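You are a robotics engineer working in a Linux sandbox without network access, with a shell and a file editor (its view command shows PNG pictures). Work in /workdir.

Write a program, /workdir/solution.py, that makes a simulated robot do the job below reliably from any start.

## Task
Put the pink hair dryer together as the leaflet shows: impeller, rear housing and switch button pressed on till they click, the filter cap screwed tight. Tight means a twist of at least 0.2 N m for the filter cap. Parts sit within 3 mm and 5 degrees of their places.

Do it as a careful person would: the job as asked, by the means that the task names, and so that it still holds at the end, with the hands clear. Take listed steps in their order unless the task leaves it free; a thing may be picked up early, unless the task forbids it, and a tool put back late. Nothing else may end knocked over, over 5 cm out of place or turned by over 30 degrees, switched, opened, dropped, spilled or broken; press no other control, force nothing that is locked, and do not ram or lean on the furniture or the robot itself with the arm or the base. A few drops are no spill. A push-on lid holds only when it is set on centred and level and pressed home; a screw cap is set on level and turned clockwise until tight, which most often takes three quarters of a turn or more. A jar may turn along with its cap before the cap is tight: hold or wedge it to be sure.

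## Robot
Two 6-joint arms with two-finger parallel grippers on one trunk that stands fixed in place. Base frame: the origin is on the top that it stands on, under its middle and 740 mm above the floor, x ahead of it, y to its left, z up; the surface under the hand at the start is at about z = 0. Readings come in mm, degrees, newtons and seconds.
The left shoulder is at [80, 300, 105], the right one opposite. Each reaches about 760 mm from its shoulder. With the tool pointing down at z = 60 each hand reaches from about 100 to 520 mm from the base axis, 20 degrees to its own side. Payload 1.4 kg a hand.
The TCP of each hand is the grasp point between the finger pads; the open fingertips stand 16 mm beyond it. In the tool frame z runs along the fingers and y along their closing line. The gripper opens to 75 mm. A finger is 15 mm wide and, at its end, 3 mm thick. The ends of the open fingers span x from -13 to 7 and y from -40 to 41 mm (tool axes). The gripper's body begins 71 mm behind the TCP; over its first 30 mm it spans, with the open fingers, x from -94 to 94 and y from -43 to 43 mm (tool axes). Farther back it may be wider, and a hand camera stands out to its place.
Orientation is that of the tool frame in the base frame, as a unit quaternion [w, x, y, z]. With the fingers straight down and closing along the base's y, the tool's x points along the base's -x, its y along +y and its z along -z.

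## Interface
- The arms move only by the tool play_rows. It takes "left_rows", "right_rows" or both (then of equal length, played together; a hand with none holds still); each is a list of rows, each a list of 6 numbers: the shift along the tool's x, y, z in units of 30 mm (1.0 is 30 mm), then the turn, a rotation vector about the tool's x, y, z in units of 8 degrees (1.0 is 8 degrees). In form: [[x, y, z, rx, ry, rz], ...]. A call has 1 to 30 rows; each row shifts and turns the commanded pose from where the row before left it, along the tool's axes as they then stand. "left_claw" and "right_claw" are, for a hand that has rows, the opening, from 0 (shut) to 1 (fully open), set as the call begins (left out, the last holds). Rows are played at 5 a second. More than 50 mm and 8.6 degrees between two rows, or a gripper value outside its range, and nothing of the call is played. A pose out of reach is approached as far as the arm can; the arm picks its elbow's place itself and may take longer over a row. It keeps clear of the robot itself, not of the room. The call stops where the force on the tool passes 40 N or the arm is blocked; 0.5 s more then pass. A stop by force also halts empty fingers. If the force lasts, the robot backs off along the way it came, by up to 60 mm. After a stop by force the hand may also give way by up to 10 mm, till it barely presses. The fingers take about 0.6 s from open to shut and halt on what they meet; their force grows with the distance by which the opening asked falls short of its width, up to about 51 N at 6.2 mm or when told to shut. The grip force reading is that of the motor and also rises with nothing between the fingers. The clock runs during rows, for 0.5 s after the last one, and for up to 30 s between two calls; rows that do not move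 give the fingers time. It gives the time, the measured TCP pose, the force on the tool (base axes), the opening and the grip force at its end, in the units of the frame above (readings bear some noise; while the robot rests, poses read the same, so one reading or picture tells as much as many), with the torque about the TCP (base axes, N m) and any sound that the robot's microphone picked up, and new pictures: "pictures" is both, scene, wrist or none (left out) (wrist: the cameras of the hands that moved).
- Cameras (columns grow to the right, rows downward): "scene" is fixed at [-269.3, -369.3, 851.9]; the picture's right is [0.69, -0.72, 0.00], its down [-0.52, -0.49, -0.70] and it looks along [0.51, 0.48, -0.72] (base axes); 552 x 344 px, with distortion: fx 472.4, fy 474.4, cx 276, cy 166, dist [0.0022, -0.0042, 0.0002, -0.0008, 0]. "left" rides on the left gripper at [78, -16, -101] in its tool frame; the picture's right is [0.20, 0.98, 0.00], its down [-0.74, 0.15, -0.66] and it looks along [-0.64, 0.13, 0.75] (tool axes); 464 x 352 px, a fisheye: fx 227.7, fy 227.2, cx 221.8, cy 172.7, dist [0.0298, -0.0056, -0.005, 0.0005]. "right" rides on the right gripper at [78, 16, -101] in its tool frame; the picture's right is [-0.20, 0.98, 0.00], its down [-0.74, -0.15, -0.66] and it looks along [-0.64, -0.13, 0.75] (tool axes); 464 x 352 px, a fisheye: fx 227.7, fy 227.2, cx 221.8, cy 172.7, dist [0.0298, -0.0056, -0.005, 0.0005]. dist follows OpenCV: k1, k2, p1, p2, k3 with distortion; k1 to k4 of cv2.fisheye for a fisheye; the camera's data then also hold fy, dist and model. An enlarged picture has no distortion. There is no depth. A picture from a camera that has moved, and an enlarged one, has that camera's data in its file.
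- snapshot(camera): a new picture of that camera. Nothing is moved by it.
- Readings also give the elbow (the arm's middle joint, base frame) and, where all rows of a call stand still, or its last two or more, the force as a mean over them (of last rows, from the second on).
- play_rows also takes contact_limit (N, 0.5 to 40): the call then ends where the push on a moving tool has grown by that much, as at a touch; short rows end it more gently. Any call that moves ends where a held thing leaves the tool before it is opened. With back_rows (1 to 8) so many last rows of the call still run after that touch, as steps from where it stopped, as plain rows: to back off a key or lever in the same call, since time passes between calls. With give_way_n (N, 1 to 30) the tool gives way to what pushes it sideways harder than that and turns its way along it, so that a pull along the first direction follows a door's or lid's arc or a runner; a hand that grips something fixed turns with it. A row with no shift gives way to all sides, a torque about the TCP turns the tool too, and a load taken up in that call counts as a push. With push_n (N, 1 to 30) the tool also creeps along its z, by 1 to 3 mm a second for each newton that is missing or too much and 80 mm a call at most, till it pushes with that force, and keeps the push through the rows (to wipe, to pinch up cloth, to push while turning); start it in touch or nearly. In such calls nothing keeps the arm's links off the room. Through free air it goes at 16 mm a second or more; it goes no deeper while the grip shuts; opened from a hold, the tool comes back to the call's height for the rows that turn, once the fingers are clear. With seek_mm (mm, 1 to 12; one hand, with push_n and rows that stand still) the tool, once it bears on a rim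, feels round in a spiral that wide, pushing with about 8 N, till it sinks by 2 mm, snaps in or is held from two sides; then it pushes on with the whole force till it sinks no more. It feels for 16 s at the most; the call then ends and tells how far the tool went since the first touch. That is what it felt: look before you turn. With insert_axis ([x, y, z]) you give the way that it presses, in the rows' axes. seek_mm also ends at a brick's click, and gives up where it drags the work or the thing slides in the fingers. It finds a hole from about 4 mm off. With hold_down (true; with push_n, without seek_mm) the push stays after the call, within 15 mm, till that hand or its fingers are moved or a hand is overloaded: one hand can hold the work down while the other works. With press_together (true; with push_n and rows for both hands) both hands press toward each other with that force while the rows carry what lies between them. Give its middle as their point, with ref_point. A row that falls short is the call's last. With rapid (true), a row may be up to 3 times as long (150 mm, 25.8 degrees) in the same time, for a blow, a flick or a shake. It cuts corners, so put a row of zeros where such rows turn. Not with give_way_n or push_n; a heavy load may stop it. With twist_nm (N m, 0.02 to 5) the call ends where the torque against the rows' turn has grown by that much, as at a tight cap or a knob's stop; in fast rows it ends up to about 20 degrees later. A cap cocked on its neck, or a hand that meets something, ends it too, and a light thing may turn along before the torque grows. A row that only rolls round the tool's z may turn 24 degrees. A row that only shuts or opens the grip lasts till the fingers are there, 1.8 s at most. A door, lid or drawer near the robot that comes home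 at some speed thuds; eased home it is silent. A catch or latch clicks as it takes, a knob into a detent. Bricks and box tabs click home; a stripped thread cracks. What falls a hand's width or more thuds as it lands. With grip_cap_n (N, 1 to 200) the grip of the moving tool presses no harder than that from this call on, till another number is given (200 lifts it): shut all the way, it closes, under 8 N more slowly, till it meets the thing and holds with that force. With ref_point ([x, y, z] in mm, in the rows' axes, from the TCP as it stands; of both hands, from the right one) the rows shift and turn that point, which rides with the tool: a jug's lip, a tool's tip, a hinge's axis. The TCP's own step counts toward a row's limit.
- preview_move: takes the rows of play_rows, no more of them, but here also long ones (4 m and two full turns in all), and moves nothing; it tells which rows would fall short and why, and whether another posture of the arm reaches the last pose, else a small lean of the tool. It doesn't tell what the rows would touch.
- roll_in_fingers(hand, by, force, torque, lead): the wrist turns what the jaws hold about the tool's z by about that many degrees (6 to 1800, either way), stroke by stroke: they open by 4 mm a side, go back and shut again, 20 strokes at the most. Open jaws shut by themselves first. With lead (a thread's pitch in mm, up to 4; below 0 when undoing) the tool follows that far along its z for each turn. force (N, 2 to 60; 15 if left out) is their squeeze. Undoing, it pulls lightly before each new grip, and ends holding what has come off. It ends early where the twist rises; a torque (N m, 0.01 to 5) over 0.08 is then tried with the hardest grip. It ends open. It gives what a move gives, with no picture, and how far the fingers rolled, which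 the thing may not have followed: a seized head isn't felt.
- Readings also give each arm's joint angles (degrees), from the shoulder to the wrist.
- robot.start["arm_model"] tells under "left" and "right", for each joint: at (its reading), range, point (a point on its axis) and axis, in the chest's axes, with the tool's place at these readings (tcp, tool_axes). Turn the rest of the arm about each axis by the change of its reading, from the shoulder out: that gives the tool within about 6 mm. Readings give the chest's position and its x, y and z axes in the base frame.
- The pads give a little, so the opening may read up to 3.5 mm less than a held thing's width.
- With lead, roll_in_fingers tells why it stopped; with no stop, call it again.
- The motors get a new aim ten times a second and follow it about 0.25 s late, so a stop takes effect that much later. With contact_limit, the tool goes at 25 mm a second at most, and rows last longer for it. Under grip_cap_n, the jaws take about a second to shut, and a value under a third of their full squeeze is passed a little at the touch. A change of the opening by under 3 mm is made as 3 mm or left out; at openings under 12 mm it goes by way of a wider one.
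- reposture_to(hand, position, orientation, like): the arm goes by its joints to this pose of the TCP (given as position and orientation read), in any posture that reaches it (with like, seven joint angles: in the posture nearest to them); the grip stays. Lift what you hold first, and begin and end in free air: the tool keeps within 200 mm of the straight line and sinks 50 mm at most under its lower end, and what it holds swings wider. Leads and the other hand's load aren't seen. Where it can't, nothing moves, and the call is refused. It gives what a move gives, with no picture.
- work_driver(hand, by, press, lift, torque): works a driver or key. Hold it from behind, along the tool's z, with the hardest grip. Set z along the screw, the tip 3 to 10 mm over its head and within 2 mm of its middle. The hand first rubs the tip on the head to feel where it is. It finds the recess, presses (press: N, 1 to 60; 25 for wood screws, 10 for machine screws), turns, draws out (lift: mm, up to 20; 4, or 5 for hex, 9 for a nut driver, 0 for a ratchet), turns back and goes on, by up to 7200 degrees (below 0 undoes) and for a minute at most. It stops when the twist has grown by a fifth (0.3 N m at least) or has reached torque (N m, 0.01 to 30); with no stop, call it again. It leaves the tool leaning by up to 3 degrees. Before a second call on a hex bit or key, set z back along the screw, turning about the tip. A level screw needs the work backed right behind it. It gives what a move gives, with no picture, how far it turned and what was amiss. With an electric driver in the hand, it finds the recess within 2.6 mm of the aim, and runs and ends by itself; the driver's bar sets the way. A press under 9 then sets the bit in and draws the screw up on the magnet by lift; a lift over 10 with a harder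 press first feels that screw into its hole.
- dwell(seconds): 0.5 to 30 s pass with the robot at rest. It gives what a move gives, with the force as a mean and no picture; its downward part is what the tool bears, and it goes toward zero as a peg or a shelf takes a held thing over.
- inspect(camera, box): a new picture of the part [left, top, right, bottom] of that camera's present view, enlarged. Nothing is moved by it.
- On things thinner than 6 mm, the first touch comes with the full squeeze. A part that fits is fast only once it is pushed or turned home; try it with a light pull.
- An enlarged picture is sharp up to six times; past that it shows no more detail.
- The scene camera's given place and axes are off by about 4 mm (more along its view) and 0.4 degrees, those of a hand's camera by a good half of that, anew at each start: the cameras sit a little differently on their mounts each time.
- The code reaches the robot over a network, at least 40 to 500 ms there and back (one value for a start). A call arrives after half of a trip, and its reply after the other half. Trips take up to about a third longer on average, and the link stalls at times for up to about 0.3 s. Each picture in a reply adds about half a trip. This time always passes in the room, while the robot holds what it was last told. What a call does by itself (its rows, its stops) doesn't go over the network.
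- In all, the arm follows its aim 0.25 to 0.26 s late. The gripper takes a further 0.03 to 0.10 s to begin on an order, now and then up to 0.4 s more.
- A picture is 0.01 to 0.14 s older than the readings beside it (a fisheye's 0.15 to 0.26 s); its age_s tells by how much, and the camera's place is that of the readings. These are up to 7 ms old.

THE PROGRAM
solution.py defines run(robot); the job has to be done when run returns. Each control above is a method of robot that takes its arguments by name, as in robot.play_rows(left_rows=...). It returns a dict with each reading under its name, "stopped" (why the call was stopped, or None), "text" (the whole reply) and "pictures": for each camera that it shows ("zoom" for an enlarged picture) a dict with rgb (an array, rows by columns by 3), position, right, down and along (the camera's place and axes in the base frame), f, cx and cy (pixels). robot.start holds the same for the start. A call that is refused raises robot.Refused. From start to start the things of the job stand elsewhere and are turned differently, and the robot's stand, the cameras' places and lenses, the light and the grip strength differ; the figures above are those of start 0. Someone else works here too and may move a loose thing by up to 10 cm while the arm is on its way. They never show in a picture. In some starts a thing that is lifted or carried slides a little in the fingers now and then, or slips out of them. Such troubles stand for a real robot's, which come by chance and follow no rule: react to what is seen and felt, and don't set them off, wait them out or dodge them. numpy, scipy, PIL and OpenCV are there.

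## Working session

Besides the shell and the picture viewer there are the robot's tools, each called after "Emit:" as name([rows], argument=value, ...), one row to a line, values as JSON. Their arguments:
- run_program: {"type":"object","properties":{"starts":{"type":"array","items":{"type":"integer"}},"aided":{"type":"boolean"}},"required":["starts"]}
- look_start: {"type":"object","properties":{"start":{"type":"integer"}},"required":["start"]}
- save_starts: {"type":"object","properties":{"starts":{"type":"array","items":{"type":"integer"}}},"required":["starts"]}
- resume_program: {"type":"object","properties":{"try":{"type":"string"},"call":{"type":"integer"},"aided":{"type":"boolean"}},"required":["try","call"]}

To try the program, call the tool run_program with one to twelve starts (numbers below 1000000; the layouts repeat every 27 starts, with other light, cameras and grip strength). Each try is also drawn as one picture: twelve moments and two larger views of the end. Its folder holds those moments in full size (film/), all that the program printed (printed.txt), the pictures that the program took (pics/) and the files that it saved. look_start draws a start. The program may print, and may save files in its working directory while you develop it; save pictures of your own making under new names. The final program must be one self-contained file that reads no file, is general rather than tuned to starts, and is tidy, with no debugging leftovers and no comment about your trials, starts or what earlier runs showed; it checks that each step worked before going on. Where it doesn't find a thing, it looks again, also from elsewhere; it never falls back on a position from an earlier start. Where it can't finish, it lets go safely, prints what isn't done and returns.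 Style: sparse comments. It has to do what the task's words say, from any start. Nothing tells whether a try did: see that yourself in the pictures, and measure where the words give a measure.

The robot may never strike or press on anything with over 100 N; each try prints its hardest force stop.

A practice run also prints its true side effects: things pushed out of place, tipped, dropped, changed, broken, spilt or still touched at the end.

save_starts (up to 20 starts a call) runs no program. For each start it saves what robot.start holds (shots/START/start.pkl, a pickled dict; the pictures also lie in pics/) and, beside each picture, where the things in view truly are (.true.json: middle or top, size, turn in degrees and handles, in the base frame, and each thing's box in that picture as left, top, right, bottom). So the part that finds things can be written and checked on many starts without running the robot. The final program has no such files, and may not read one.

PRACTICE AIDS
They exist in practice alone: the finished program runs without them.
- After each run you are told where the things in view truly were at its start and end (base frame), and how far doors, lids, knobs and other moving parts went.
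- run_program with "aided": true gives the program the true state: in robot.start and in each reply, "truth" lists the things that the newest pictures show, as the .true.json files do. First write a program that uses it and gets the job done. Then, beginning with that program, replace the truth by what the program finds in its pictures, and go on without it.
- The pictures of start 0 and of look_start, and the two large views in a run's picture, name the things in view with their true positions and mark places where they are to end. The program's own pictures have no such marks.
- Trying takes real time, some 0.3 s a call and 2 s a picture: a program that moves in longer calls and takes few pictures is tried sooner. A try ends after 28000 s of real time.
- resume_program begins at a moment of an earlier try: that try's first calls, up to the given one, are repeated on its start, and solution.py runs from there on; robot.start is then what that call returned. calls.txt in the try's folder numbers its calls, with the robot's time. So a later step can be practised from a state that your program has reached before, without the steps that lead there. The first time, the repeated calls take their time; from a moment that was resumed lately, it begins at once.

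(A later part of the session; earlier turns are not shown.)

Emit:
run_program(starts=[75,77,79,81,82,83,84,85,87,88,91,93], aided=true)

```text
start 75: the program ran to its end; ended at 887 s after 691 calls; force stops 0; side effects: none; picture: runs/028_start75/film.png
truly, at the start (base frame, mm): mica liner middle [459.0, 381.0, 44.0], turned 39.0 degrees; heater core middle [634.0, 255.0, 43.0], turned 65.0 degrees; dryer motor middle [580.0, 335.0, 32.0], turned 146.0 degrees; lint filter middle [202.0, -119.0, 8.0], turned -134.0 degrees; dryer impeller middle [221.0, 172.0, 21.0], turned 178.0 degrees; rear housing middle [425.0, -12.0, 52.0], turned -133.0 degrees; filter cap middle [267.0, 3.0, 24.0], turned 110.0 degrees; switch button middle [243.0, 85.0, 22.0], turned 3.0 degrees; dryer body middle [377.0, 105.0, 55.0], turned -133.0 degrees; dryer board middle [400.0, 107.0, 30.0], turned -133.0 degrees; dryer leaflet middle [593.0, -74.0, 133.0], turned -133.0 degrees
truly, at the end (base frame, mm): mica liner middle [417.0, 148.0, 56.0], turned -1.0 degrees; heater core middle [416.0, 148.0, 55.0], turned 38.0 degrees; dryer motor middle [417.0, 147.0, 109.0], turned 92.0 degrees; lint filter middle [417.0, 147.0, 160.0], turned -54.0 degrees; rear housing middle [417.0, 148.0, 124.0], turned -114.0 degrees; filter cap middle [417.0, 148.0, 161.0], turned 150.0 degrees; switch button middle [359.0, 86.0, 82.0], turned 81.0 degrees; dryer body middle [378.0, 106.0, 55.0], turned -133.0 degrees; dryer board middle [400.0, 107.0, 30.0], turned -133.0 degrees
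Trouble: the filter cap is no longer where it was.
The hair dryer is put together.

start 77: the program ran to its end; ended at 773 s after 677 calls; force stops 0; side effects: none; picture: runs/028_start77/film.png
truly, at the start (base frame, mm): mica liner middle [140.0, -20.0, 44.0], turned -110.0 degrees; heater core middle [246.0, -145.0, 43.0], turned -133.0 degrees; dryer motor middle [230.0, 7.0, 37.0], turned 42.0 degrees; lint filter middle [514.0, -235.0, 22.0], turned -52.0 degrees; dryer impeller middle [324.0, -263.0, 25.0], turned 135.0 degrees; rear housing middle [439.0, -33.0, 52.0], turned 58.0 degrees; filter cap middle [601.0, -297.0, 19.0], turned -42.0 degrees; switch button middle [196.0, -73.0, 22.0], turned 73.0 degrees; dryer body middle [383.0, -127.0, 55.0], turned -47.0 degrees; dryer board middle [382.0, -103.0, 30.0], turned -47.0 degrees; dryer leaflet middle [577.0, 76.0, 133.0], turned -47.0 degrees
truly, at the end (base frame, mm): dryer motor middle [344.0, -85.0, 109.0], turned 19.0 degrees; lint filter middle [344.0, -86.0, 159.0], turned -15.0 degrees; rear housing middle [344.0, -85.0, 124.0], turned 35.0 degrees; filter cap middle [344.0, -85.0, 161.0], turned 17.0 degrees; switch button middle [402.0, -148.0, 82.0], turned 56.0 degrees; dryer body middle [384.0, -128.0, 55.0], turned -47.0 degrees; dryer board middle [382.0, -104.0, 30.0], turned -47.0 degrees
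Trouble: the mica liner is no longer where it was.
The hair dryer is put together.

start 79: the program ran to its end; ended at 893 s after 712 calls; force stops 0; side effects: none; picture: runs/028_start79/film.png
truly, at the start (base frame, mm): mica liner middle [462.0, 220.0, 44.0], turned -8.0 degrees; heater core middle [322.0, 304.0, 43.0], turned 142.0 degrees; dryer motor middle [533.0, 291.0, 37.0], turned -141.0 degrees; lint filter middle [231.0, -21.0, 22.0], turned -97.0 degrees; dryer impeller middle [227.0, 201.0, 25.0], turned 179.0 degrees; rear housing middle [377.0, 15.0, 52.0], turned -135.0 degrees; filter cap middle [147.0, -82.0, 17.0], turned -136.0 degrees; dryer body middle [333.0, 134.0, 55.0], turned -135.0 degrees; dryer board middle [357.0, 135.0, 30.0], turned -135.0 degrees; dryer leaflet middle [543.0, -52.0, 133.0], turned -135.0 degrees
truly, at the end (base frame, mm): mica liner middle [373.0, 174.0, 56.0], turned -12.0 degrees; heater core middle [373.0, 174.0, 55.0], turned 148.0 degrees; dryer motor middle [373.0, 173.0, 109.0], turned -160.0 degrees; lint filter middle [373.0, 173.0, 159.0], turned -57.0 degrees; dryer impeller middle [373.0, 175.0, 133.0], turned 158.0 degrees; rear housing middle [374.0, 173.0, 124.0], turned -111.0 degrees; filter cap middle [374.0, 173.0, 161.0], turned -87.0 degrees; switch button middle [313.0, 114.0, 82.0], turned 31.0 degrees; dryer body middle [332.0, 133.0, 55.0], turned -136.0 degrees; dryer board middle [356.0, 135.0, 30.0], turned -135.0 degrees
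Trouble: the heater core is no longer where it was.
Trouble: the left arm stopped: stopped in row 7 (left hand): the held thing left the tool; the commanded pose is now the measured one.
The hair dryer is put together.

start 81: the program ran to its end; ended at 861 s after 674 calls; force stops 0; side effects: none; picture: runs/028_start81/film.png
truly, at the start (base frame, mm): mica liner middle [291.0, 229.0, 44.0], turned -167.0 degrees; heater core middle [419.0, 418.0, 22.0], turned 8.0 degrees; dryer motor middle [138.0, 96.0, 37.0], turned 136.0 degrees; lint filter middle [262.0, -185.0, 18.0], turned -46.0 degrees; dryer impeller middle [144.0, 180.0, 25.0], turned 166.0 degrees; rear housing middle [382.0, 30.0, 52.0], turned 85.0 degrees; filter cap middle [389.0, -171.0, 24.0], turned 158.0 degrees; switch button middle [128.0, -23.0, 22.0], turned 6.0 degrees; dryer body middle [281.0, 79.0, 55.0], turned -94.0 degrees; dryer board middle [297.0, 96.0, 30.0], turned -94.0 degrees; dryer leaflet middle [561.0, 79.0, 133.0], turned -94.0 degrees
truly, at the end (base frame, mm): mica liner middle [285.0, 136.0, 56.0], turned 170.0 degrees; heater core middle [285.0, 137.0, 55.0], turned -37.0 degrees; lint filter middle [286.0, 135.0, 159.0], turned 125.0 degrees; rear housing middle [285.0, 136.0, 124.0], turned 78.0 degrees; filter cap middle [285.0, 136.0, 161.0], turned -174.0 degrees; switch button middle [279.0, 51.0, 82.0], turned 72.0 degrees; dryer body middle [281.0, 78.0, 55.0], turned -94.0 degrees; dryer board middle [297.0, 96.0, 30.0], turned -94.0 degrees
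The hair dryer is put together.

start 82: the program ran to its end; ended at 751 s after 577 calls; force stops 0; side effects: none; picture: runs/028_start82/film.png
truly, at the start (base frame, mm): mica liner middle [311.0, 15.0, 44.0], turned 127.0 degrees; heater core middle [205.0, -219.0, 43.0], turned 158.0 degrees; dryer motor middle [205.0, 25.0, 37.0], turned -149.0 degrees; lint filter middle [578.0, -235.0, 22.0], turned 27.0 degrees; dryer impeller middle [110.0, -127.0, 25.0], turned 19.0 degrees; rear housing middle [498.0, -172.0, 52.0], turned 154.0 degrees; filter cap middle [597.0, -342.0, 17.0], turned 52.0 degrees; dryer body middle [357.0, -186.0, 55.0], turned -40.0 degrees; dryer board middle [353.0, -163.0, 30.0], turned -40.0 degrees; dryer leaflet middle [521.0, 41.0, 133.0], turned -40.0 degrees
truly, at the end (base frame, mm): lint filter middle [313.0, -150.0, 159.0], turned 73.0 degrees; rear housing middle [313.0, -150.0, 124.0], turned 166.0 degrees; filter cap middle [313.0, -150.0, 161.0], turned 98.0 degrees; switch button middle [378.0, -204.0, 82.0], turned 158.0 degrees; dryer body middle [357.0, -187.0, 55.0], turned -40.0 degrees; dryer board middle [353.0, -163.0, 30.0], turned -40.0 degrees
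The hair dryer is put together.

start 83: the program ran to its end; ended at 760 s after 632 calls; force stops 0; side effects: none; picture: runs/028_start83/film.png
truly, at the start (base frame, mm): mica liner middle [479.0, 403.0, 44.0], turned 140.0 degrees; heater core middle [322.0, 203.0, 43.0], turned -126.0 degrees; dryer motor middle [506.0, 277.0, 37.0], turned 149.0 degrees; lint filter middle [516.0, 152.0, 22.0], turned 81.0 degrees; dryer impeller middle [262.0, 127.0, 25.0], turned 47.0 degrees; rear housing middle [337.0, -103.0, 52.0], turned -131.0 degrees; filter cap middle [203.0, -36.0, 24.0], turned 1.0 degrees; switch button middle [375.0, 285.0, 22.0], turned -117.0 degrees; dryer body middle [382.0, 127.0, 55.0], turned -132.0 degrees; dryer board middle [405.0, 130.0, 30.0], turned -132.0 degrees; dryer leaflet middle [603.0, -45.0, 133.0], turned -132.0 degrees
truly, at the end (base frame, mm): mica liner middle [419.0, 169.0, 56.0], turned 107.0 degrees; heater core middle [419.0, 168.0, 55.0], turned -130.0 degrees; dryer motor middle [420.0, 170.0, 109.0], turned 129.0 degrees; lint filter middle [421.0, 170.0, 159.0], turned 44.0 degrees; dryer impeller middle [421.0, 170.0, 133.0], turned 73.0 degrees; rear housing middle [420.0, 170.0, 124.0], turned -90.0 degrees; filter cap middle [420.0, 170.0, 161.0], turned 46.0 degrees; switch button middle [364.0, 106.0, 82.0], turned -160.0 degrees; dryer body middle [382.0, 126.0, 55.0], turned -131.0 degrees; dryer board middle [405.0, 130.0, 30.0], turned -132.0 degrees
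The hair dryer is put together.

start 84: the program ran to its end; ended at 893 s after 700 calls; force stops 0; side effects: none; picture: runs/028_start84/film.png
truly, at the start (base frame, mm): mica liner middle [246.0, 149.0, 44.0], turned 84.0 degrees; heater core middle [179.0, 95.0, 43.0], turned 103.0 degrees; dryer motor middle [168.0, -21.0, 37.0], turned 27.0 degrees; lint filter middle [482.0, 178.0, 22.0], turned 87.0 degrees; dryer impeller middle [272.0, -81.0, 21.0], turned -23.0 degrees; rear housing middle [345.0, 199.0, 52.0], turned 71.0 degrees; filter cap middle [670.0, 113.0, 24.0], turned 30.0 degrees; switch button middle [367.0, -111.0, 8.0], turned 33.0 degrees; dryer leaflet middle [390.0, 360.0, 133.0], turned 1.0 degrees; dryer body middle [414.0, 81.0, 55.0], turned 1.0 degrees; dryer board middle [396.0, 96.0, 30.0], turned 1.0 degrees
truly, at the end (base frame, mm): mica liner middle [357.0, 80.0, 56.0], turned 129.0 degrees; lint filter middle [357.0, 79.0, 159.0], turned 66.0 degrees; dryer impeller middle [358.0, 79.0, 133.0], turned 24.0 degrees; rear housing middle [357.0, 80.0, 124.0], turned 50.0 degrees; filter cap middle [357.0, 80.0, 161.0], turned 17.0 degrees; switch button middle [442.0, 81.0, 82.0], turned 91.0 degrees; dryer body middle [415.0, 81.0, 55.0], turned 1.0 degrees; dryer leaflet middle [390.0, 360.0, 133.0], turned 1.0 degrees; dryer board middle [396.0, 96.0, 30.0], turned 1.0 degrees
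Trouble: the heater core is no longer where it was.
The hair dryer is put together.

start 85: the program ran to its end; ended at 904 s after 642 calls; force stops 0; side effects: none; picture: runs/028_start85/film.png
truly, at the start (base frame, mm): mica liner middle [87.0, 40.0, 25.0], turned 55.0 degrees; heater core middle [268.0, -159.0, 43.0], turned 164.0 degrees; dryer motor middle [278.0, -42.0, 37.0], turned 2.0 degrees; lint filter middle [650.0, -205.0, 22.0], turned 34.0 degrees; dryer impeller middle [177.0, -85.0, 25.0], turned 134.0 degrees; rear housing middle [480.0, -49.0, 52.0], turned 92.0 degrees; filter cap middle [585.0, -138.0, 24.0], turned 129.0 degrees; switch button middle [308.0, -197.0, 22.0], turned -155.0 degrees; dryer body middle [394.0, -129.0, 55.0], turned -38.0 degrees; dryer board middle [389.0, -106.0, 30.0], turned -38.0 degrees; dryer leaflet middle [542.0, 114.0, 133.0], turned -38.0 degrees
truly, at the end (base frame, mm): lint filter middle [348.0, -94.0, 159.0], turned 54.0 degrees; rear housing middle [348.0, -94.0, 124.0], turned 83.0 degrees; filter cap middle [348.0, -94.0, 161.0], turned -173.0 degrees; switch button middle [415.0, -146.0, 82.0], turned -102.0 degrees; dryer body middle [394.0, -129.0, 55.0], turned -38.0 degrees; dryer board middle [389.0, -106.0, 30.0], turned -38.0 degrees
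The hair dryer is put together.

start 87: the program ran to its end; ended at 767 s after 644 calls; force stops 0; side effects: none; picture: runs/028_start87/film.png
truly, at the start (base frame, mm): mica liner middle [248.0, 205.0, 44.0], turned 76.0 degrees; heater core middle [479.0, 364.0, 43.0], turned -22.0 degrees; dryer motor middle [469.0, 197.0, 37.0], turned 121.0 degrees; lint filter middle [262.0, -134.0, 22.0], turned -162.0 degrees; dryer impeller middle [682.0, 204.0, 22.0], turned -77.0 degrees; rear housing middle [344.0, -33.0, 52.0], turned -28.0 degrees; filter cap middle [127.0, -24.0, 20.0], turned 108.0 degrees; switch button middle [354.0, 295.0, 22.0], turned -172.0 degrees; dryer body middle [347.0, 133.0, 55.0], turned -139.0 degrees; dryer board middle [370.0, 133.0, 30.0], turned -139.0 degrees; dryer leaflet middle [543.0, -68.0, 133.0], turned -139.0 degrees
truly, at the end (base frame, mm): mica liner middle [391.0, 170.0, 56.0], turned 54.0 degrees; heater core middle [390.0, 170.0, 55.0], turned -57.0 degrees; dryer motor middle [392.0, 170.0, 109.0], turned 55.0 degrees; lint filter middle [390.0, 170.0, 159.0], turned -123.0 degrees; dryer impeller middle [390.0, 170.0, 133.0], turned -110.0 degrees; rear housing middle [391.0, 170.0, 124.0], turned -4.0 degrees; filter cap middle [391.0, 170.0, 161.0], turned -159.0 degrees; switch button middle [327.0, 114.0, 82.0], turned 154.0 degrees; dryer body middle [347.0, 132.0, 55.0], turned -140.0 degrees; dryer board middle [370.0, 133.0, 30.0], turned -139.0 degrees
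The hair dryer is put together.

start 88: the program crashed; ended at 1711 s after 942 calls; force stops 0; side effects: none; picture: runs/028_start88/film.png
truly, at the start (base frame, mm): mica liner middle [152.0, -201.0, 44.0], turned -139.0 degrees; heater core middle [89.0, 29.0, 21.0], turned 59.0 degrees; dryer motor middle [103.0, -99.0, 37.0], turned 54.0 degrees; lint filter middle [341.0, -43.0, 22.0], turned 6.0 degrees; dryer impeller middle [336.0, -281.0, 25.0], turned -71.0 degrees; rear housing middle [477.0, -130.0, 52.0], turned -39.0 degrees; filter cap middle [544.0, -223.0, 24.0], turned -155.0 degrees; switch button middle [251.0, -125.0, 22.0], turned 110.0 degrees; dryer body middle [364.0, -186.0, 55.0], turned -39.0 degrees; dryer board middle [360.0, -163.0, 30.0], turned -39.0 degrees; dryer leaflet middle [518.0, 51.0, 133.0], turned -39.0 degrees
truly, at the end (base frame, mm): mica liner middle [318.0, -150.0, 56.0], turned -154.0 degrees; heater core middle [89.0, 29.0, 21.0], turned 59.0 degrees; dryer motor middle [103.0, -99.0, 37.0], turned 54.0 degrees; lint filter middle [341.0, -43.0, 22.0], turned 6.0 degrees; dryer impeller middle [336.0, -281.0, 25.0], turned -71.0 degrees; rear housing middle [477.0, -130.0, 52.0], turned -39.0 degrees; filter cap middle [544.0, -223.0, 24.0], turned -155.0 degrees; switch button middle [251.0, -125.0, 22.0], turned 110.0 degrees; dryer body middle [363.0, -186.0, 55.0], turned -39.0 degrees; dryer board middle [360.0, -163.0, 30.0], turned -39.0 degrees
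rouble: no hand can take the heater core where it lies.
Trouble: no hand can take the heater core where it lies.
Trouble: no hand can take the heater core where it lies.
Trouble: no hand can take the heater core where it lies.
Trouble: the fingers missed the heater core.
Traceback (most recent call last):
  File "solution.py", line 2527, in run
    try: real_run(proxy)
         ~~~~~~~~^^^^^^^
  File "solution.py", line 2439, in run
    job.attempt(job.work)
    ~~~~~~~~~~~^^^^^^^^^^
  File "solution.py", line 2379, in attempt
    action(*args)
    ~~~~~~^^^^^^^
  File "solution.py", line 2389, in work
    self.assemble()
    ~~~~~~~~~~~~~^^
  File "solution.py", line 2398, in assemble
    if not self.attempt(self.advance, part):
           ~~~~~~~~~~~~^^^^^^^^^^^^^^^^^^^^
  File "solution.py", line 2379, in attempt
    action(*args)
    ~~~~~~^^^^^^^
  File "solution.py", line 2411, in advance
    self.search.find(part)
    ~~~~~~~~~~~~~~~~^^^^^^
  File "solution.py", line 1830, in find
    if not (self.examine(part, pics, move=False) or self.examine(part, pics, move=True) or self.comb(part, pics)):
                                                                                           ~~~~~~~~~^^^^^^^^^^^^
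  File "solution.py", line 1869, in comb
    if self.examine(part, view, move=False) or self.examine(part, view, move=True):
                                               ~~~~~~~~~~~~^^^^^^^^^^^^^^^^^^^^^^^
  File "solution.py", line 1896, in examine
    arm = hint > 0.15 and self.go_see(point, 240)
                          ~~~~~~~~~~~^^^^^^^^^^^^
  File "solution.py", line 1876, in go_see
    arm.other.rest()
    ~~~~~~~~~~~~~~^^
  File "solution.py", line 1263, in rest
    self.sight()
    ~~~~~~~~~~^^
  File "solution.py", line 1131, in sight
    pic = self.picture(self.WIDE)
  File "solution.py", line 901, in picture
    pic = Picture(self.robot.inspect(camera=self.name, box=[int(round(v)) for v in box])["pictures"]["zoom"])
                  ~~~~~~~~~~~~~~~~~~^^^^^^^^^^^^^^^^^^^^^^^^^^^^^^^^^^^^^^^^^^^^^^^^^^^^
  File "solution.py", line 2508, in call
    if DEV['t']>DEV.get('limit',1700): raise RuntimeError('dev time limit')
                                       ^^^^^^^^^^^^^^^^^^^^^^^^^^^^^^^^^^^^
RuntimeError: dev time limit

start 91: the program ran to its end; ended at 830 s after 675 calls; force stops 0; side effects: none; picture: runs/028_start91/film.png
truly, at the start (base frame, mm): mica liner middle [173.0, 33.0, 44.0], turned -47.0 degrees; heater core middle [131.0, 158.0, 43.0], turned -98.0 degrees; dryer motor middle [269.0, 73.0, 37.0], turned 74.0 degrees; lint filter middle [680.0, 203.0, 17.0], turned 126.0 degrees; dryer impeller middle [286.0, 172.0, 25.0], turned 149.0 degrees; rear housing middle [485.0, 200.0, 52.0], turned -47.0 degrees; filter cap middle [571.0, 71.0, 24.0], turned -123.0 degrees; switch button middle [433.0, -32.0, 22.0], turned 3.0 degrees; dryer leaflet middle [388.0, 362.0, 133.0], turned 2.0 degrees; dryer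 body middle [416.0, 83.0, 55.0], turned 2.0 degrees; dryer board middle [398.0, 97.0, 30.0], turned 2.0 degrees
truly, at the end (base frame, mm): dryer motor middle [358.0, 81.0, 109.0], turned 66.0 degrees; lint filter middle [359.0, 81.0, 159.0], turned 95.0 degrees; dryer impeller middle [359.0, 82.0, 133.0], turned 141.0 degrees; rear housing middle [358.0, 82.0, 124.0], turned -69.0 degrees; filter cap middle [358.0, 82.0, 161.0], turned -108.0 degrees; switch button middle [443.0, 85.0, 82.0], turned 52.0 degrees; dryer body middle [416.0, 84.0, 55.0], turned 2.0 degrees; dryer board middle [398.0, 97.0, 30.0], turned 2.0 degrees; dryer leaflet middle [388.0, 362.0, 133.0], turned 2.0 degrees
The hair dryer is put together.

start 93: the program ran to its end; ended at 797 s after 625 calls; force stops 0; side effects: none; picture: runs/028_start93/film.png
truly, at the start (base frame, mm): mica liner middle [356.0, 66.0, 44.0], turned -142.0 degrees; heater core middle [147.0, -27.0, 43.0], turned 57.0 degrees; dryer motor middle [170.0, 40.0, 37.0], turned 142.0 degrees; lint filter middle [590.0, -173.0, 22.0], turned -29.0 degrees; dryer impeller middle [259.0, 11.0, 25.0], turned -165.0 degrees; rear housing middle [501.0, -84.0, 52.0], turned -39.0 degrees; filter cap middle [494.0, -233.0, 24.0], turned 63.0 degrees; switch button middle [236.0, -61.0, 22.0], turned -71.0 degrees; dryer body middle [388.0, -140.0, 55.0], turned -39.0 degrees; dryer board middle [384.0, -118.0, 30.0], turned -39.0 degrees; dryer leaflet middle [551.0, 88.0, 133.0], turned -39.0 degrees
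truly, at the end (base frame, mm): mica liner middle [343.0, -104.0, 56.0], turned -151.0 degrees; lint filter middle [344.0, -104.0, 160.0], turned 23.0 degrees; dryer impeller middle [344.0, -102.0, 133.0], turned 168.0 degrees; rear housing middle [344.0, -103.0, 124.0], turned -34.0 degrees; filter cap middle [344.0, -103.0, 161.0], turned 165.0 degrees; switch button middle [409.0, -157.0, 82.0], turned -78.0 degrees; dryer body middle [388.0, -140.0, 55.0], turned -40.0 degrees; dryer board middle [384.0, -118.0, 30.0], turned -39.0 degrees
The hair dryer is put together.
```

```bash
cd /workdir && cp -r src old/src_028; grep '!!' runs/028_*/log.txt | grep -v 'None snap' | cut -c1-200; for f in runs/028_*/log.txt; do echo $f $(grep turned $f | tail -1 | cut -c1-130); done; grep -n -v -E 'gauge|sight|held|register' runs/028_start88/log.txt | cut -c1-220 | sed -n 1,110p
```

```text
runs/028_start79/log.txt:c162 p97   !! stopped in row 7 (left hand): the held thing left the tool; the commanded pose is now the measured one None
runs/028_start75/log.txt c634 p246 turned 330.00 [0.18 0.24 0.32 0.36 0.34 0.43 0.45] [-4.01 -1.59 -3.91] 58.50 (-0.08 0.11 -0.26)
runs/028_start77/log.txt c618 p243 turned 330.00 [0.13 0.20 0.31 0.29 0.36 0.38 0.43] [3.66 -0.11 1.18] 58.10 (-0.04 -0.08 -0.37)
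runs/028_start79/log.txt c662 p258 turned 327.00 [0.08 0.18 0.24 0.29 0.31 0.39 0.41] [-3.56 -1.59 -0.07] 58.60 (-0.07 0.21 -0.26)
runs/028_start81/log.txt c623 p234 turned 330.00 [0.14 0.27 0.26 0.35 0.38 0.44 0.44] [-3.10 -0.67 -2.81] 58.10 (-0.13 0.22 -0.23)
runs/028_start82/log.txt c498 p191 turned 327.00 [0.09 0.12 0.23 0.32 0.33 0.39 0.40] [2.27 -1.63 1.75] 58.10 (-0.02 -0.06 -0.18)
runs/028_start83/log.txt c584 p199 turned 333.00 [0.19 0.30 0.33 0.30 0.34 0.45 0.43] [-4.24 -0.94 -2.92] 58.00 (0.02 0.11 -0.34)
runs/028_start84/log.txt c582 p220 turned 321.00 [0.10 0.12 0.19 0.28 0.32 0.38 0.44] [-4.25 -0.50 -0.13] 58.40 (-0.05 0.03 -0.17)
runs/028_start85/log.txt c596 p213 turned 327.00 [0.13 0.10 0.22 0.31 0.38 0.42 0.43] [3.86 0.15 1.30] 58.00 (0.01 -0.15 -0.19)
runs/028_start87/log.txt c588 p223 turned 327.00 [0.17 0.26 0.29 0.31 0.36 0.42 0.45] [-4.99 -2.18 -0.09] 58.10 (-0.04 0.19 -0.21)
runs/028_start88/log.txt
runs/028_start91/log.txt c611 p222 turned 324.00 [0.12 0.13 0.15 0.23 0.32 0.39 0.40] [-4.34 -0.57 -2.18] 58.30 (-0.02 0.05 -0.30)
runs/028_start93/log.txt c576 p199 turned 327.00 [0.12 0.16 0.22 0.31 0.34 0.40 0.45] [3.45 -0.87 1.78] 58.50 (-0.03 -0.15 -0.24)
1:c2 p0     short [-1.70 0.36 1.23 0.58 3.70 2.00] [0.40 0.90 1.05 1.00 0.70 0.65]
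2:c3 p0     short [0.12 1.02 -0.09 -0.21 -0.02 0.10] [0.40 0.90 1.05 1.00 0.70 0.65]
3:c6 p3    fingers left 0.85 [-0.66 3.88 -0.21 -0.09 -0.00 -0.03]
4:c7 p3     short [1.88 -1.38 -1.03 -1.09 -2.98 -1.80] [0.42 0.91 1.04 1.01 0.74 0.63]
8:c13 p6     short [-2.97 0.50 -0.57 0.54 -3.21 -2.05] [0.47 0.81 1.06 0.96 0.68 0.61]
10:c15 p8    fingers right 0.94 [1.53 0.73 0.43 0.09 0.02 -0.06]
11:c16 p8     short [-0.12 -1.37 0.24 0.17 0.00 -0.20] [0.40 0.89 1.05 1.00 0.70 0.65]
13:c18 p9     short [-0.29 0.18 -0.29 -0.17 -0.34 1.11] [0.39 0.87 1.03 0.99 0.70 0.64]
15:c20 p10     short [-0.22 -0.38 -0.05 0.42 1.05 -1.30] [0.37 0.85 1.01 0.97 0.68 0.62]
17:c22 p11     short [-1.24 0.47 -0.10 0.70 -1.72 -0.50] [0.35 0.83 1.02 0.94 0.66 0.59]
19:c25 p14   examine rear housing False [475.8 -131.8 48.2] 0.83 (right scene) 1.09
20:c25 p14  found rear housing 1.09 tilt 0/0 err [2.59 2.38 -0.33]
21:c27 p16   examine mica liner False [144.4 -194.9 41.0] 0.68 (scene left) 1.08
22:c27 p16  found mica liner 1.08 tilt 0/0 err [1.41 -2.14 -0.53]
23:c29 p18   examine filter cap False [323.3 -284.6 23.0] 0.73 (left scene) 0.07
24:c31 p20   examine filter cap False [535.0 -232.8 23.0] 0.58 (right scene) 1.02
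25:c31 p20  found filter cap 1.02 tilt 0/0 err [3.63 1.33 -0.08]
26:c33 p22   examine heater core False [486.5 -56.2 25.7] 0.52 (right scene) 0.65
27:c35 p24   examine heater core False [390.2 23.5 25.7] 0.48 (left right) 0.65
28:c36 p25   examine heater core False [316.3 -285.3 39.7] 0.47 (left) 0.65
29:c38 p27   examine heater core False [459.6 -33.9 25.7] 0.46 (right scene) 0.65
30:c39 p28   examine dryer motor False [92.3 -93.3 34.7] 0.55 (scene) 1.20
31:c39 p28  found dryer motor 1.20 tilt 0/0 err [0.79 -2.35 -0.78]
32:c40 p29   examine lint filter False [332.8 -45.8 21.2] 0.90 (left) 0.82
33:c40 p29  found lint filter 0.82 tilt 1/0 err [-1.21 -1.29 0.41]
34:c42 p31   examine dryer impeller False [323.3 -284.6 23.9] 0.80 (left scene) 1.03
35:c42 p31  found dryer impeller 1.03 tilt 0/0 err [-0.48 0.51 0.00]
36:c44 p33   examine switch button False [244.7 -128.7 21.2] 0.77 (left scene) 0.99
37:c44 p33  found switch button 0.99 tilt 0/0 err [-0.95 -3.74 -0.57]
38:c45 p33     short [-0.61 -0.19 -0.28 0.01 -0.86 -1.21] [0.41 0.78 1.01 0.92 0.62 0.58]
41:c50 p37   examine heater core True [486.5 -56.2 25.7] 0.52 (right scene) 0.50
42:c51 p37     short [0.25 0.62 -0.61 0.77 0.07 1.32] [0.37 0.82 0.97 1.02 0.64 0.62]
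45:c56 p41   examine heater core True [390.2 23.5 25.7] 0.48 (left right) 0.50
46:c57 p41     short [-0.27 -1.18 0.08 -0.05 -0.19 -0.11] [0.42 0.78 1.02 0.92 0.64 0.63]
48:c59 p43   examine heater core False [141.8 -166.7 39.7] 0.44 (left) 0.46
49:c60 p44   examine heater core False [92.6 16.9 25.7] 0.38 (scene) 0.46
50:c62 p46   examine heater core False [310.4 -261.0 39.7] 0.29 (left scene) 0.46
51:c63 p47   examine heater core False [101.2 -74.7 39.7] 0.25 (left) 0.46
53:c67 p50   examine heater core True [141.8 -166.7 39.7] 0.44 (left scene) 0.34
54:c68 p50     short [6.06 1.31 -0.11 0.18 3.96 3.11] [0.40 0.80 1.04 0.95 0.65 0.65]
56:c70 p51     short [0.65 -0.65 1.20 -0.03 0.20 -0.80] [0.39 0.78 0.93 1.07 0.64 0.60]
58:c73 p54   examine heater core True [92.6 16.9 25.7] 0.38 (right scene) 0.58
59:c74 p54     short [1.06 0.10 -0.08 0.22 1.18 0.61] [0.40 0.73 0.95 1.07 0.63 0.61]
61:c76 p55     short [-0.71 0.77 -1.40 0.93 0.02 -0.29] [0.34 0.77 1.04 0.96 0.71 0.71]
63:c79 p58   examine heater core False [163.6 -171.8 39.7] 0.40 (left scene) 0.19
64:c81 p60   examine heater core False [65.7 -188.1 25.7] 0.29 (left scene) 0.19
65:c83 p62   examine heater core False [-14.2 -245.3 25.7] 0.27 (left scene) 0.19
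66:c85 p64   examine heater core False [-40.4 -269.1 25.7] 0.24 (left scene) 0.19
68:c89 p67   examine heater core True [163.6 -171.8 39.7] 0.40 (left scene) 0.26
70:c93 p70   examine heater core True [65.7 -188.1 25.7] 0.29 (left scene) 0.26
72:c97 p73   examine heater core False [141.8 -166.7 39.7] 0.45 (left scene) 0.32
73:c99 p75   examine heater core False [475.0 -46.7 25.7] 0.37 (right scene) 0.58
74:c101 p77   examine heater core False [509.6 -75.4 25.7] 0.35 (left scene) 0.58
75:c103 p79   examine heater core False [445.5 -35.2 39.7] 0.34 (left right) 0.58
77:c107 p82   examine heater core True [141.8 -166.7 39.7] 0.45 (left scene) 0.28
78:c108 p82     short [2.41 0.75 -0.49 0.76 1.21 1.50] [0.32 0.79 1.03 0.92 0.68 0.70]
80:c110 p83     short [0.12 -0.14 -0.74 0.55 -1.12 -1.17] [0.38 0.73 0.96 1.09 0.65 0.65]
82:c113 p86   examine heater core True [475.0 -46.7 25.7] 0.37 (right left) 0.43
83:c114 p86     short [-0.63 -2.98 2.32 -0.67 -0.92 0.68] [0.38 0.72 1.00 1.05 0.63 0.63]
85:c117 p89   examine heater core False [508.2 -249.5 39.7] 0.38 (right scene) 0.61
86:c119 p91   examine heater core False [574.5 -161.6 39.7] 0.37 (scene left) 0.61
87:c120 p92   examine heater core False [230.9 -435.3 25.7] 0.36 (left) 0.61
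88:c121 p93   examine heater core False [257.9 -457.7 25.7] 0.27 (left) 0.61
90:c125 p96   examine heater core True [508.2 -249.5 39.7] 0.38 (right scene) 0.56
91:c126 p96     short [-0.03 2.34 -2.89 1.48 -0.03 -0.10] [0.38 0.80 1.00 1.02 0.61 0.64]
93:c129 p99   examine heater core True [574.5 -161.6 39.7] 0.37 (right scene) 0.56
94:c130 p99     short [-0.69 -0.13 -0.07 1.96 -0.44 -0.79] [0.37 0.84 1.05 1.05 0.60 0.64]
96:c133 p102   examine heater core False [464.7 -51.2 39.7] 0.38 (left scene) 0.39
97:c135 p104   examine heater core False [576.4 -143.7 39.7] 0.35 (left right) 0.39
98:c137 p106   examine heater core False [494.2 -62.6 25.7] 0.34 (scene right) 0.47
99:c138 p107   examine heater core False [746.6 -102.8 25.7] 0.32 (right) 0.47
100:c139 p107     short [-0.26 -0.02 -1.40 -0.14 1.05 -0.77] [0.39 0.84 1.05 1.01 0.58 0.63]
102:c142 p110   examine heater core True [464.7 -51.2 39.7] 0.38 (right left) 0.33
104:c146 p113   examine heater core True [576.4 -143.7 39.7] 0.35 (right left) 0.33
105:c147 p113     short [4.97 0.26 -0.05 -0.01 4.36 3.71] [0.37 0.87 1.03 1.04 0.59 0.64]
108:c151 p116   examine heater core False [300.5 -382.6 25.7] 0.38 (left) 0.00
109:c153 p118   examine heater core False [594.3 -145.6 25.7] 0.36 (right scene) 0.40
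110:c155 p120   examine heater core False [567.4 -123.2 25.7] 0.34 (right left) 0.40
111:c157 p122   examine heater core False [508.2 -249.5 39.7] 0.32 (right scene) 0.49
113:c161 p125   examine heater core True [300.5 -382.6 25.7] 0.38 (right left) 0.00
115:c165 p128   examine heater core True [594.3 -145.6 25.7] 0.36 (right scene) 0.31
117:c169 p131   examine heater core False [476.3 -60.8 39.7] 0.41 (right scene) 0.67
118:c171 p133   examine heater core False [372.3 25.4 39.7] 0.40 (right left) 0.67
119:c172 p134   examine heater core False [174.9 -330.5 25.7] 0.36 (left) 0.67
120:c174 p136   examine heater core False [503.7 -239.3 39.7] 0.33 (right left) 0.67
121:c175 p136     short [-0.22 -0.38 0.21 -1.86 0.23 -0.12] [0.46 0.91 1.09 1.07 0.65 0.70]
123:c178 p139   examine heater core True [476.3 -60.8 39.7] 0.41 (right left) 0.57
124:c179 p139     short [-1.41 2.77 -4.14 3.19 -0.16 0.93] [0.45 0.89 1.08 1.03 0.64 0.71]
127:c184 p143   examine heater core True [372.3 25.4 39.7] 0.40 (left right) 0.57
128:c185 p143     short [-0.14 -0.26 -0.58 0.48 -0.42 -1.70] [0.42 0.84 1.02 1.09 0.65 0.69]
131:c190 p147   examine heater core False [134.7 -167.4 39.7] 0.47 (left scene) 0.29
132:c192 p149   examine heater core False [453.2 -41.6 39.7] 0.43 (left right) 0.38
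133:c193 p150   examine heater core False [364.6 31.7 39.7] 0.41 (left) 0.41
134:c195 p152   examine heater core False [480.1 -63.9 39.7] 0.37 (left right) 0.68
136:c199 p155   examine heater core True [134.7 -167.4 39.7] 0.47 (left scene) 0.34
139:c205 p159   examine heater core True [453.2 -41.6 39.7] 0.43 (right left) 0.34
140:c206 p159     short [1.01 -0.60 0.09 0.76 0.21 0.95] [0.45 0.85 1.10 1.07 0.70 0.64]
142:c208 p161   examine heater core False [91.9 23.9 25.7] 0.46 (scene) 0.30
143:c210 p163   examine heater core False [510.3 -82.4 25.7] 0.39 (right left) 0.57
144:c212 p165   examine heater core False [368.5 28.6 39.7] 0.38 (right left) 0.57
145:c214 p167   examine heater core False [477.6 -74.8 39.7] 0.38 (right left) 0.57
147:c218 p170   examine heater core True [91.9 23.9 25.7] 0.46 (right scene) 0.61
149:c222 p173   examine heater core True [510.3 -82.4 25.7] 0.39 (right left) 0.61
151:c226 p176   examine heater core False [453.2 -41.6 39.7] 0.38 (right left) 0.33
152:c228 p178   examine heater core False [480.1 -63.9 39.7] 0.37 (right left) 0.36
153:c230 p180   examine heater core False [382.5 29.9 25.7] 0.36 (right left) 0.37
154:c232 p182   examine heater core False [509.6 -75.4 25.7] 0.36 (right left) 0.45
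156:c236 p185   examine heater core True [453.2 -41.6 39.7] 0.38 (right left) 0.31
158:c240 p188   examine heater core True [480.1 -63.9 39.7] 0.37 (right left) 0.58
160:c244 p191   examine heater core False [464.7 -51.2 39.7] 0.33 (left scene) 0.39
```

View /workdir/runs/028_start88/film.png

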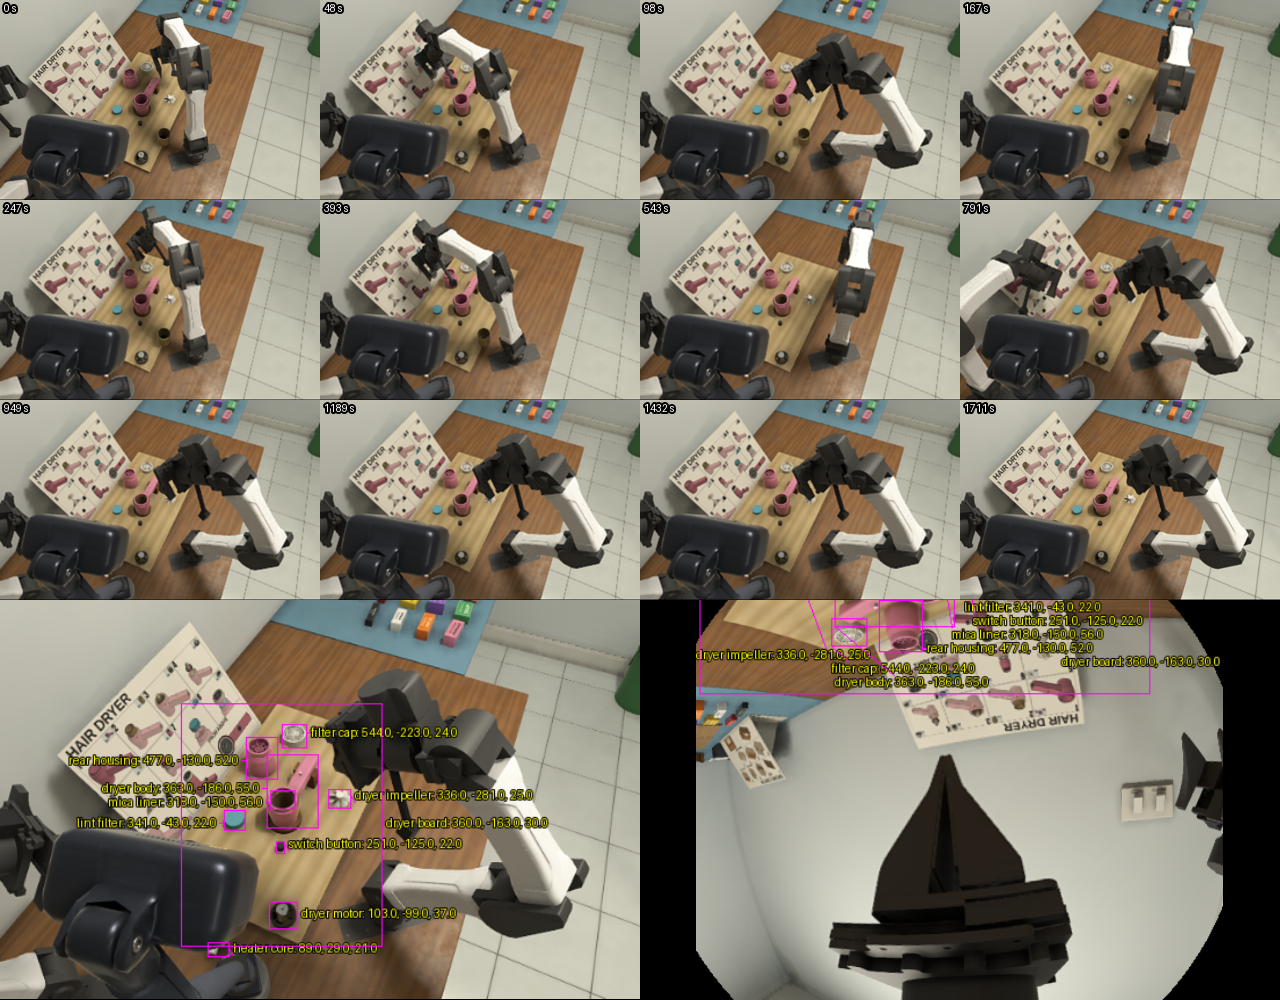

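```bash
cd /workdir && cat src/g_plan.py
```

```text
# ---------------------------------------------------------------- planning grasps

class Grasp(namedtuple("Grasp", "arm grip closing lean opening cost")):
    """The fingers close across a part's axis, along closing, and lean against that axis by lean."""

    def tool(self, T, back=0.0):
        z = T[:3, 2]
        y = unit(self.closing - (self.closing @ z) * z)
        R = np.c_[cross(y, z), y, z] @ tool_axes(0, self.lean)
        return pose(R, T[:3, 3] + self.grip.height * z - R @ (PAD + UP * (self.grip.shy + back)))


def closing_lines(T, step=15):
    z = T[:3, 2]
    level = unit(cross(UP, z)) if abs(z[2]) < 0.995 else unit(cross(z, vec(1, 0, 0)))
    return [rot(z * math.radians(a)) @ level for a in range(0, 360, step)]


def strain(q):
    return abs(q[4] - 90) / 30 + abs(q[5]) / 80 + max(0.0, 14 - slack(q)) / 5


class Planner:
    HOVER, RISE, HOLD_BACK, PRESS = 62.0, 30.0, 75.0, 30.0
    HOLDS = [(70, Grip(88, 67.7)), (75, Grip(88, 67.7)), (78, Grip(93, 67.4)), (75, Grip(98, 67)), (80, Grip(98, 67))]

    def __init__(self, world, part, main, daring=False):
        """A daring planner takes flatter, farther and tighter grasps."""
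        self.world, self.part, self.main, self.daring = world, part, main, daring
        self.things = {arm: world.obstacles(arm, skip=[part], parked=True) for arm in world.arms}

    def ill_luck(self, G):
        """A cost for poses of the tool like those at which something went wrong."""
        return sum(3 * max(0.0, 1 - turn / 25) for far, turn in (gap(G, T) for T in self.world.mishaps) if far < 80)

    def blindness(self, arm, G, T):
        """The share of the part that the dryer hides from the hand's camera."""
        P = apply(T, self.part.corners[1::3])
        return 1 - unblocked(P, (G @ arm.eye_in_hand)[:3, 3], self.world.dryer()).mean()

    def grasp(self, arm, T, grip, lean):
        """The best way to take or leave the part at a pose with this grip and lean, or None."""
        things, own = self.things[arm], Obstacles([(T, r, 0, z0, z1) for r, _, z0, z1 in self.part.tubes], [], [])
        down, level, squeeze_by = (0.25, 0.8, 3) if self.daring else (0.5, 0.65, 0)
        options = []
        for closing in closing_lines(T):
            g = Grasp(arm, grip, closing, lean, 0, 0)
            G = g.tool(T)
            q = arm.joints_for(G) if -G[2, 2] > down and abs(G[2, 1]) < level else None
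            if slack(q) > 3 - squeeze_by:
                options.append((strain(q) + 2 * abs(G[2, 1]) + max(0.0, G[2, 2] + 0.8) * 5 + self.ill_luck(G), g, G, q))
        best = None
        for cost, g, G, q in sorted(options, key=lambda o: o[0]):
            if best and best.cost <= cost:
                break
            if own.clearance(arm.balls(q, grip.width + 7, load=False)) < 0.3:
                continue
            way = [arm.joints_for(H) for H in (g.tool(T, 25), g.tool(T, self.HOVER), shifted(G, UP * self.RISE))]
            if min(map(slack, way)) < max(0.5, 2 - squeeze_by):
                continue
            for extra, penalty in ((24, 0), (13, 1), (7, 3))[:2 + self.daring]:
                opening = min(75, grip.width + extra)
                balls = arm.balls(q, opening, load=False)
                if things.clearance(balls) < 1 - squeeze_by / 2:
                    continue
                rooms = [things.clearance(arm.balls(p, opening, load=False)) for p in way]
                side = things.clearance(balls[balls[:, 2] - balls[:, 3] > BOARD_TOP + 12])
                total = cost + penalty + max(0.0, 10 - min(side, *rooms)) / 2.5
                if min(min(rooms) - 3, side - 2) > -squeeze_by and (not best or total < best.cost):
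                    total += 2 * self.blindness(arm, g.tool(T, 15), T)
                    best = min(filter(None, (best, g._replace(opening=opening, cost=total))), key=lambda b: b.cost)
        return best

    def grasps(self, arm, T):
        """All ways to hold the part at a pose, by grip and lean."""
        tilt = angle(T[:3, 2], UP)
        leans = [a for a in range(-180, 180, 5) if abs(abs(a) - tilt) <= 60 + 15 * self.daring]
        grips = self.part.grips + [g._replace(shy=5) for g in self.part.grips] * self.daring
        found = {(grip, lean): self.grasp(arm, T, grip, lean) for grip in grips for lean in leans}
        return {key: g for key, g in found.items() if g}

    @lru_cache(maxsize=None)
    def entry(self, lean):
        """The best way for the main hand to bring the part home with this lean, or None."""
        world, part, arm = self.world, self.part, self.main
        things, grip, best = self.things[arm], part.grips[0], None
        ends = [world.home(part, h) for h in (part.release, part.mouth, world.headroom(part) + 20)]
        blockers = world.dryer() + [(p.shape, p.T) for p in world.parts if p.state == "loose" and p.T is not None and p is not part]
        for turn in range(-90, 91, 10):
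            closing = rot_z(arm.azimuth(ends[0][:3, 3]) + turn)[:, 1]
            g = Grasp(arm, grip, closing, lean, min(75, grip.width + (12 if part.fold == 4 else 20)), 0)
            qs = [arm.joints_for(G) for G in [g.tool(T) for T in ends] + [g.tool(ends[0], 20)]]
            if min(map(slack, qs)) < 2.5:
                continue
            balls = [arm.balls(q, g.opening, load=False) for q in qs[:3]]
            side = min(things.clearance(b[b[:, 3] > 1]) for b in balls)
            eye = (g.tool(ends[1]) @ arm.eye_in_hand)[:3, 3]
            mouth = ends[1][:3, 3] + UP * 3 + (part.radius + 8) * unit((eye - ends[1][:3, 3]) * (1, 1, 0))
            cost = max(map(strain, qs)) + max(0.0, 8 - side) / 3 + 3 * (not unblocked(mouth[None], eye, blockers)[0])
            cost += self.ill_luck(g.tool(ends[1])) / 2
            if part.snaps:
                cost += np.clip(-slack(qs[0] + arm.lead_for(-self.PRESS * UP, ends[0][:3, 3], q=qs[0])), 0, 5)
            if side > 1.5 and (not best or cost < best.cost):
                best = g._replace(cost=cost)
        return best

    def direct(self, T, leans=(25, 30, 20, 35, 40, 45)):
        """The best pair of a grasp of the upright part and its entry, with their cost; or None."""
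        pairs = []
        for lean in leans:
            entry = self.entry(lean)
            take = entry and self.grasp(self.main, T, self.part.grips[0], lean)
            if take:
                pairs.append((0.6 * take.cost + entry.cost + abs(lean - 25) / 10, take, entry))
        return min(pairs, key=lambda p: p[0], default=None)

    def two_handed(self, stroke):
        """How the helper is to hold the housing, and how the main hand takes the cap at the start of each stroke."""
        world, arm, holder = self.world, self.main, self.main.other
        cap, axis, things = world.home(self.part), world.body[:3, 3], world.obstacles()
        turns, holds = [], []
        for lean, turn in itertools.product((40, 35, 30), range(-60, 91, 10)):
            g = Grasp(arm, Grip(17, 60), rot_z(arm.azimuth(axis) + turn)[:, 1], lean, 75, 0)
            sweep = [turned(g.tool(cap), axis, UP, -a) for a in np.linspace(0, stroke, 4)]
            qs = [arm.joints_for(G) for G in (sweep[0], sweep[-1], shifted(sweep[0], UP * 49))]
            if min(map(slack, qs)) > 3:
                balls = np.vstack([arm.balls(q, 75) for q in qs] + [finger_edges(G, 75) for G in sweep])
                if things.clearance(balls[balls[:, 3] > 10]) > 10:
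                    turns.append((g._replace(cost=max(map(strain, qs)) + self.ill_luck(sweep[0]) / 4), balls))
        for (lean, grip), turn in itertools.product(self.HOLDS, range(-90, 91, 5)):
            g = Grasp(holder, grip, rot_z(holder.azimuth(axis) + turn)[:, 1], lean, 75, 0)
            way = [g.tool(world.body, back) for back in np.linspace(0, self.HOLD_BACK, 4)]
            qs = list(map(holder.joints_for, way))
            if min(map(slack, qs)) > 3:
                balls = [holder.balls(q, 75) for q in qs]
                room = min(things.clearance(b[b[:, 3] > 10]) for b in balls)
                if room > 3:
                    cost = max(map(strain, qs)) + max(0.0, 12 - room) / 3 + self.ill_luck(way[0])
                    holds.append((g._replace(cost=cost / 2), np.vstack([balls[0], finger_edges(way[0], grip.width)])))
        least, best = math.inf, None
        for (hold, A), (grasp, B) in sorted(itertools.product(holds, turns), key=lambda p: p[0][0].cost + p[1][0].cost):
            if hold.cost + grasp.cost > least:
                break
            room = ball_gap(A, B)
            cost = hold.cost + grasp.cost + max(0.0, 12 - room) / 2
            if room > 1 and cost < least:
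                least, best = cost, (hold, grasp)
        if not best:
            raise Trouble("there is no room to hold the housing")
        return best

    def spots(self, count):
        """Free places, on the board if there are any, that suit the main hand."""
        world, things = self.world, self.things[self.main]
        grid = np.mgrid[-340:341:20, -280:141:20].reshape(2, -1).T.astype(float)
        beyond = (np.abs(grid) - BOARD_HALF).max(1)
        P = apply(world.board, np.c_[grid, np.full(len(grid), 30.0)])
        room = things.room_across(P) - self.part.size
        near, far = (np.linalg.norm((P - a.root)[:, :2], axis=1) for a in sorted(world.arms, key=lambda a: a is not self.main))
        cost = np.maximum(0, 70 - room) / 15 + np.abs(near - 340) / 50 + np.maximum(0, far - 480) / 120 + 2 * (beyond > 0)
        cost[(room < 15) | (np.abs(beyond) < self.part.size + 8)] = 99
        out = []
        while len(out) < count and cost.min() < 99:
            out.append(P[cost.argmin()])
            cost[np.linalg.norm(P - out[-1], axis=1) < 70] = 99
        return out

    def aside(self, arm, grip, lean):
        """A pose to leave the held part in and the way to do so, or None."""
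        world, part = self.world, self.part
        spots = self.spots(12)
        axes = [UP] + [leaning(rot_z(a)[:, 0], part.lying) for a in range(0, 360, 45)] + [-UP]
        for off, axis, spot in itertools.product((0, -10, 10, -25, 25), axes, spots):
            goal = resting(world, part, spot, axis)
            leave = self.grasp(arm, goal, grip, lean + off) or self.grasp(arm, goal, grip._replace(shy=5), lean + off)
            if leave:
                return goal, leave
        return None

    def link(self, takes, leaves, upright):
        """The cheapest pair of a grasp and a way to leave the part, askew if need be, so that it tips into its pose."""
        tipping = math.degrees(math.atan2(self.part.radius, self.part.height / 2))
        askew = 5 * max(1, round(((tipping if upright else 95 - tipping) - (12 if self.daring else 26)) / 5))
        pairs = [(take.cost + leave.cost + 6 * abs(off) / askew + 0.3 * (grip != self.part.grips[0]) + grip.shy / 8, take, leave)
                 for (grip, lean), take in takes.items() for off in range(-askew, askew + 1, 5)
                 for leave in [leaves.get((grip, (lean + off + 180) % 360 - 180))] if leave]
        return min(pairs, key=lambda p: p[0], default=None)

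    def detour(self):
        """The first move of the best series that leaves the part upright in the main hand's reach:
        (the part's pose as it is to be taken, grasp, pose to leave it in, way to leave it); or None."""
        world, part = self.world, self.part
        starts = [part.T] + ([part.flipped(part.T)] if part.reversible else [])
        holds = {}

        def ways(arm, T):
            if (arm, id(T)) not in holds:
                holds[arm, id(T)] = self.grasps(arm, T)
            return holds[arm, id(T)]

        def step(T, goals):
            moves = [(pair[0] + left + 4, T, pair[1], goal, pair[2]) for arm in world.arms if ways(arm, T)
                     for goal, left in goals for pair in [self.link(ways(arm, T), ways(arm, goal), goal[2, 2] > 0.9)] if pair]
            return min(moves, key=lambda m: m[0], default=None)

        def best_first_move(goals):
            return min(filter(None, (step(T, goals) for T in starts)), key=lambda m: m[0], default=None)

        spots = self.spots(8)
        upright = [resting(world, part, p, UP) for p in spots]
        goals = [(T, pair[0]) for T in upright for pair in [self.direct(T)] if pair][:5]
        move = best_first_move(goals)
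        lying = [resting(world, part, p, leaning(rot_z(a)[:, 0], part.lying)) for p in spots[:3] for a in range(0, 360, 30)]
        for _ in range(2):
            if move and move[0] < 16:
                break
            goals = goals + [(T, m[0]) for T in lying for m in [step(T, goals)] if m]
            move = best_first_move(goals)
        self.dbg = move and move[0]  #dbg
        return move and move[1:]
```

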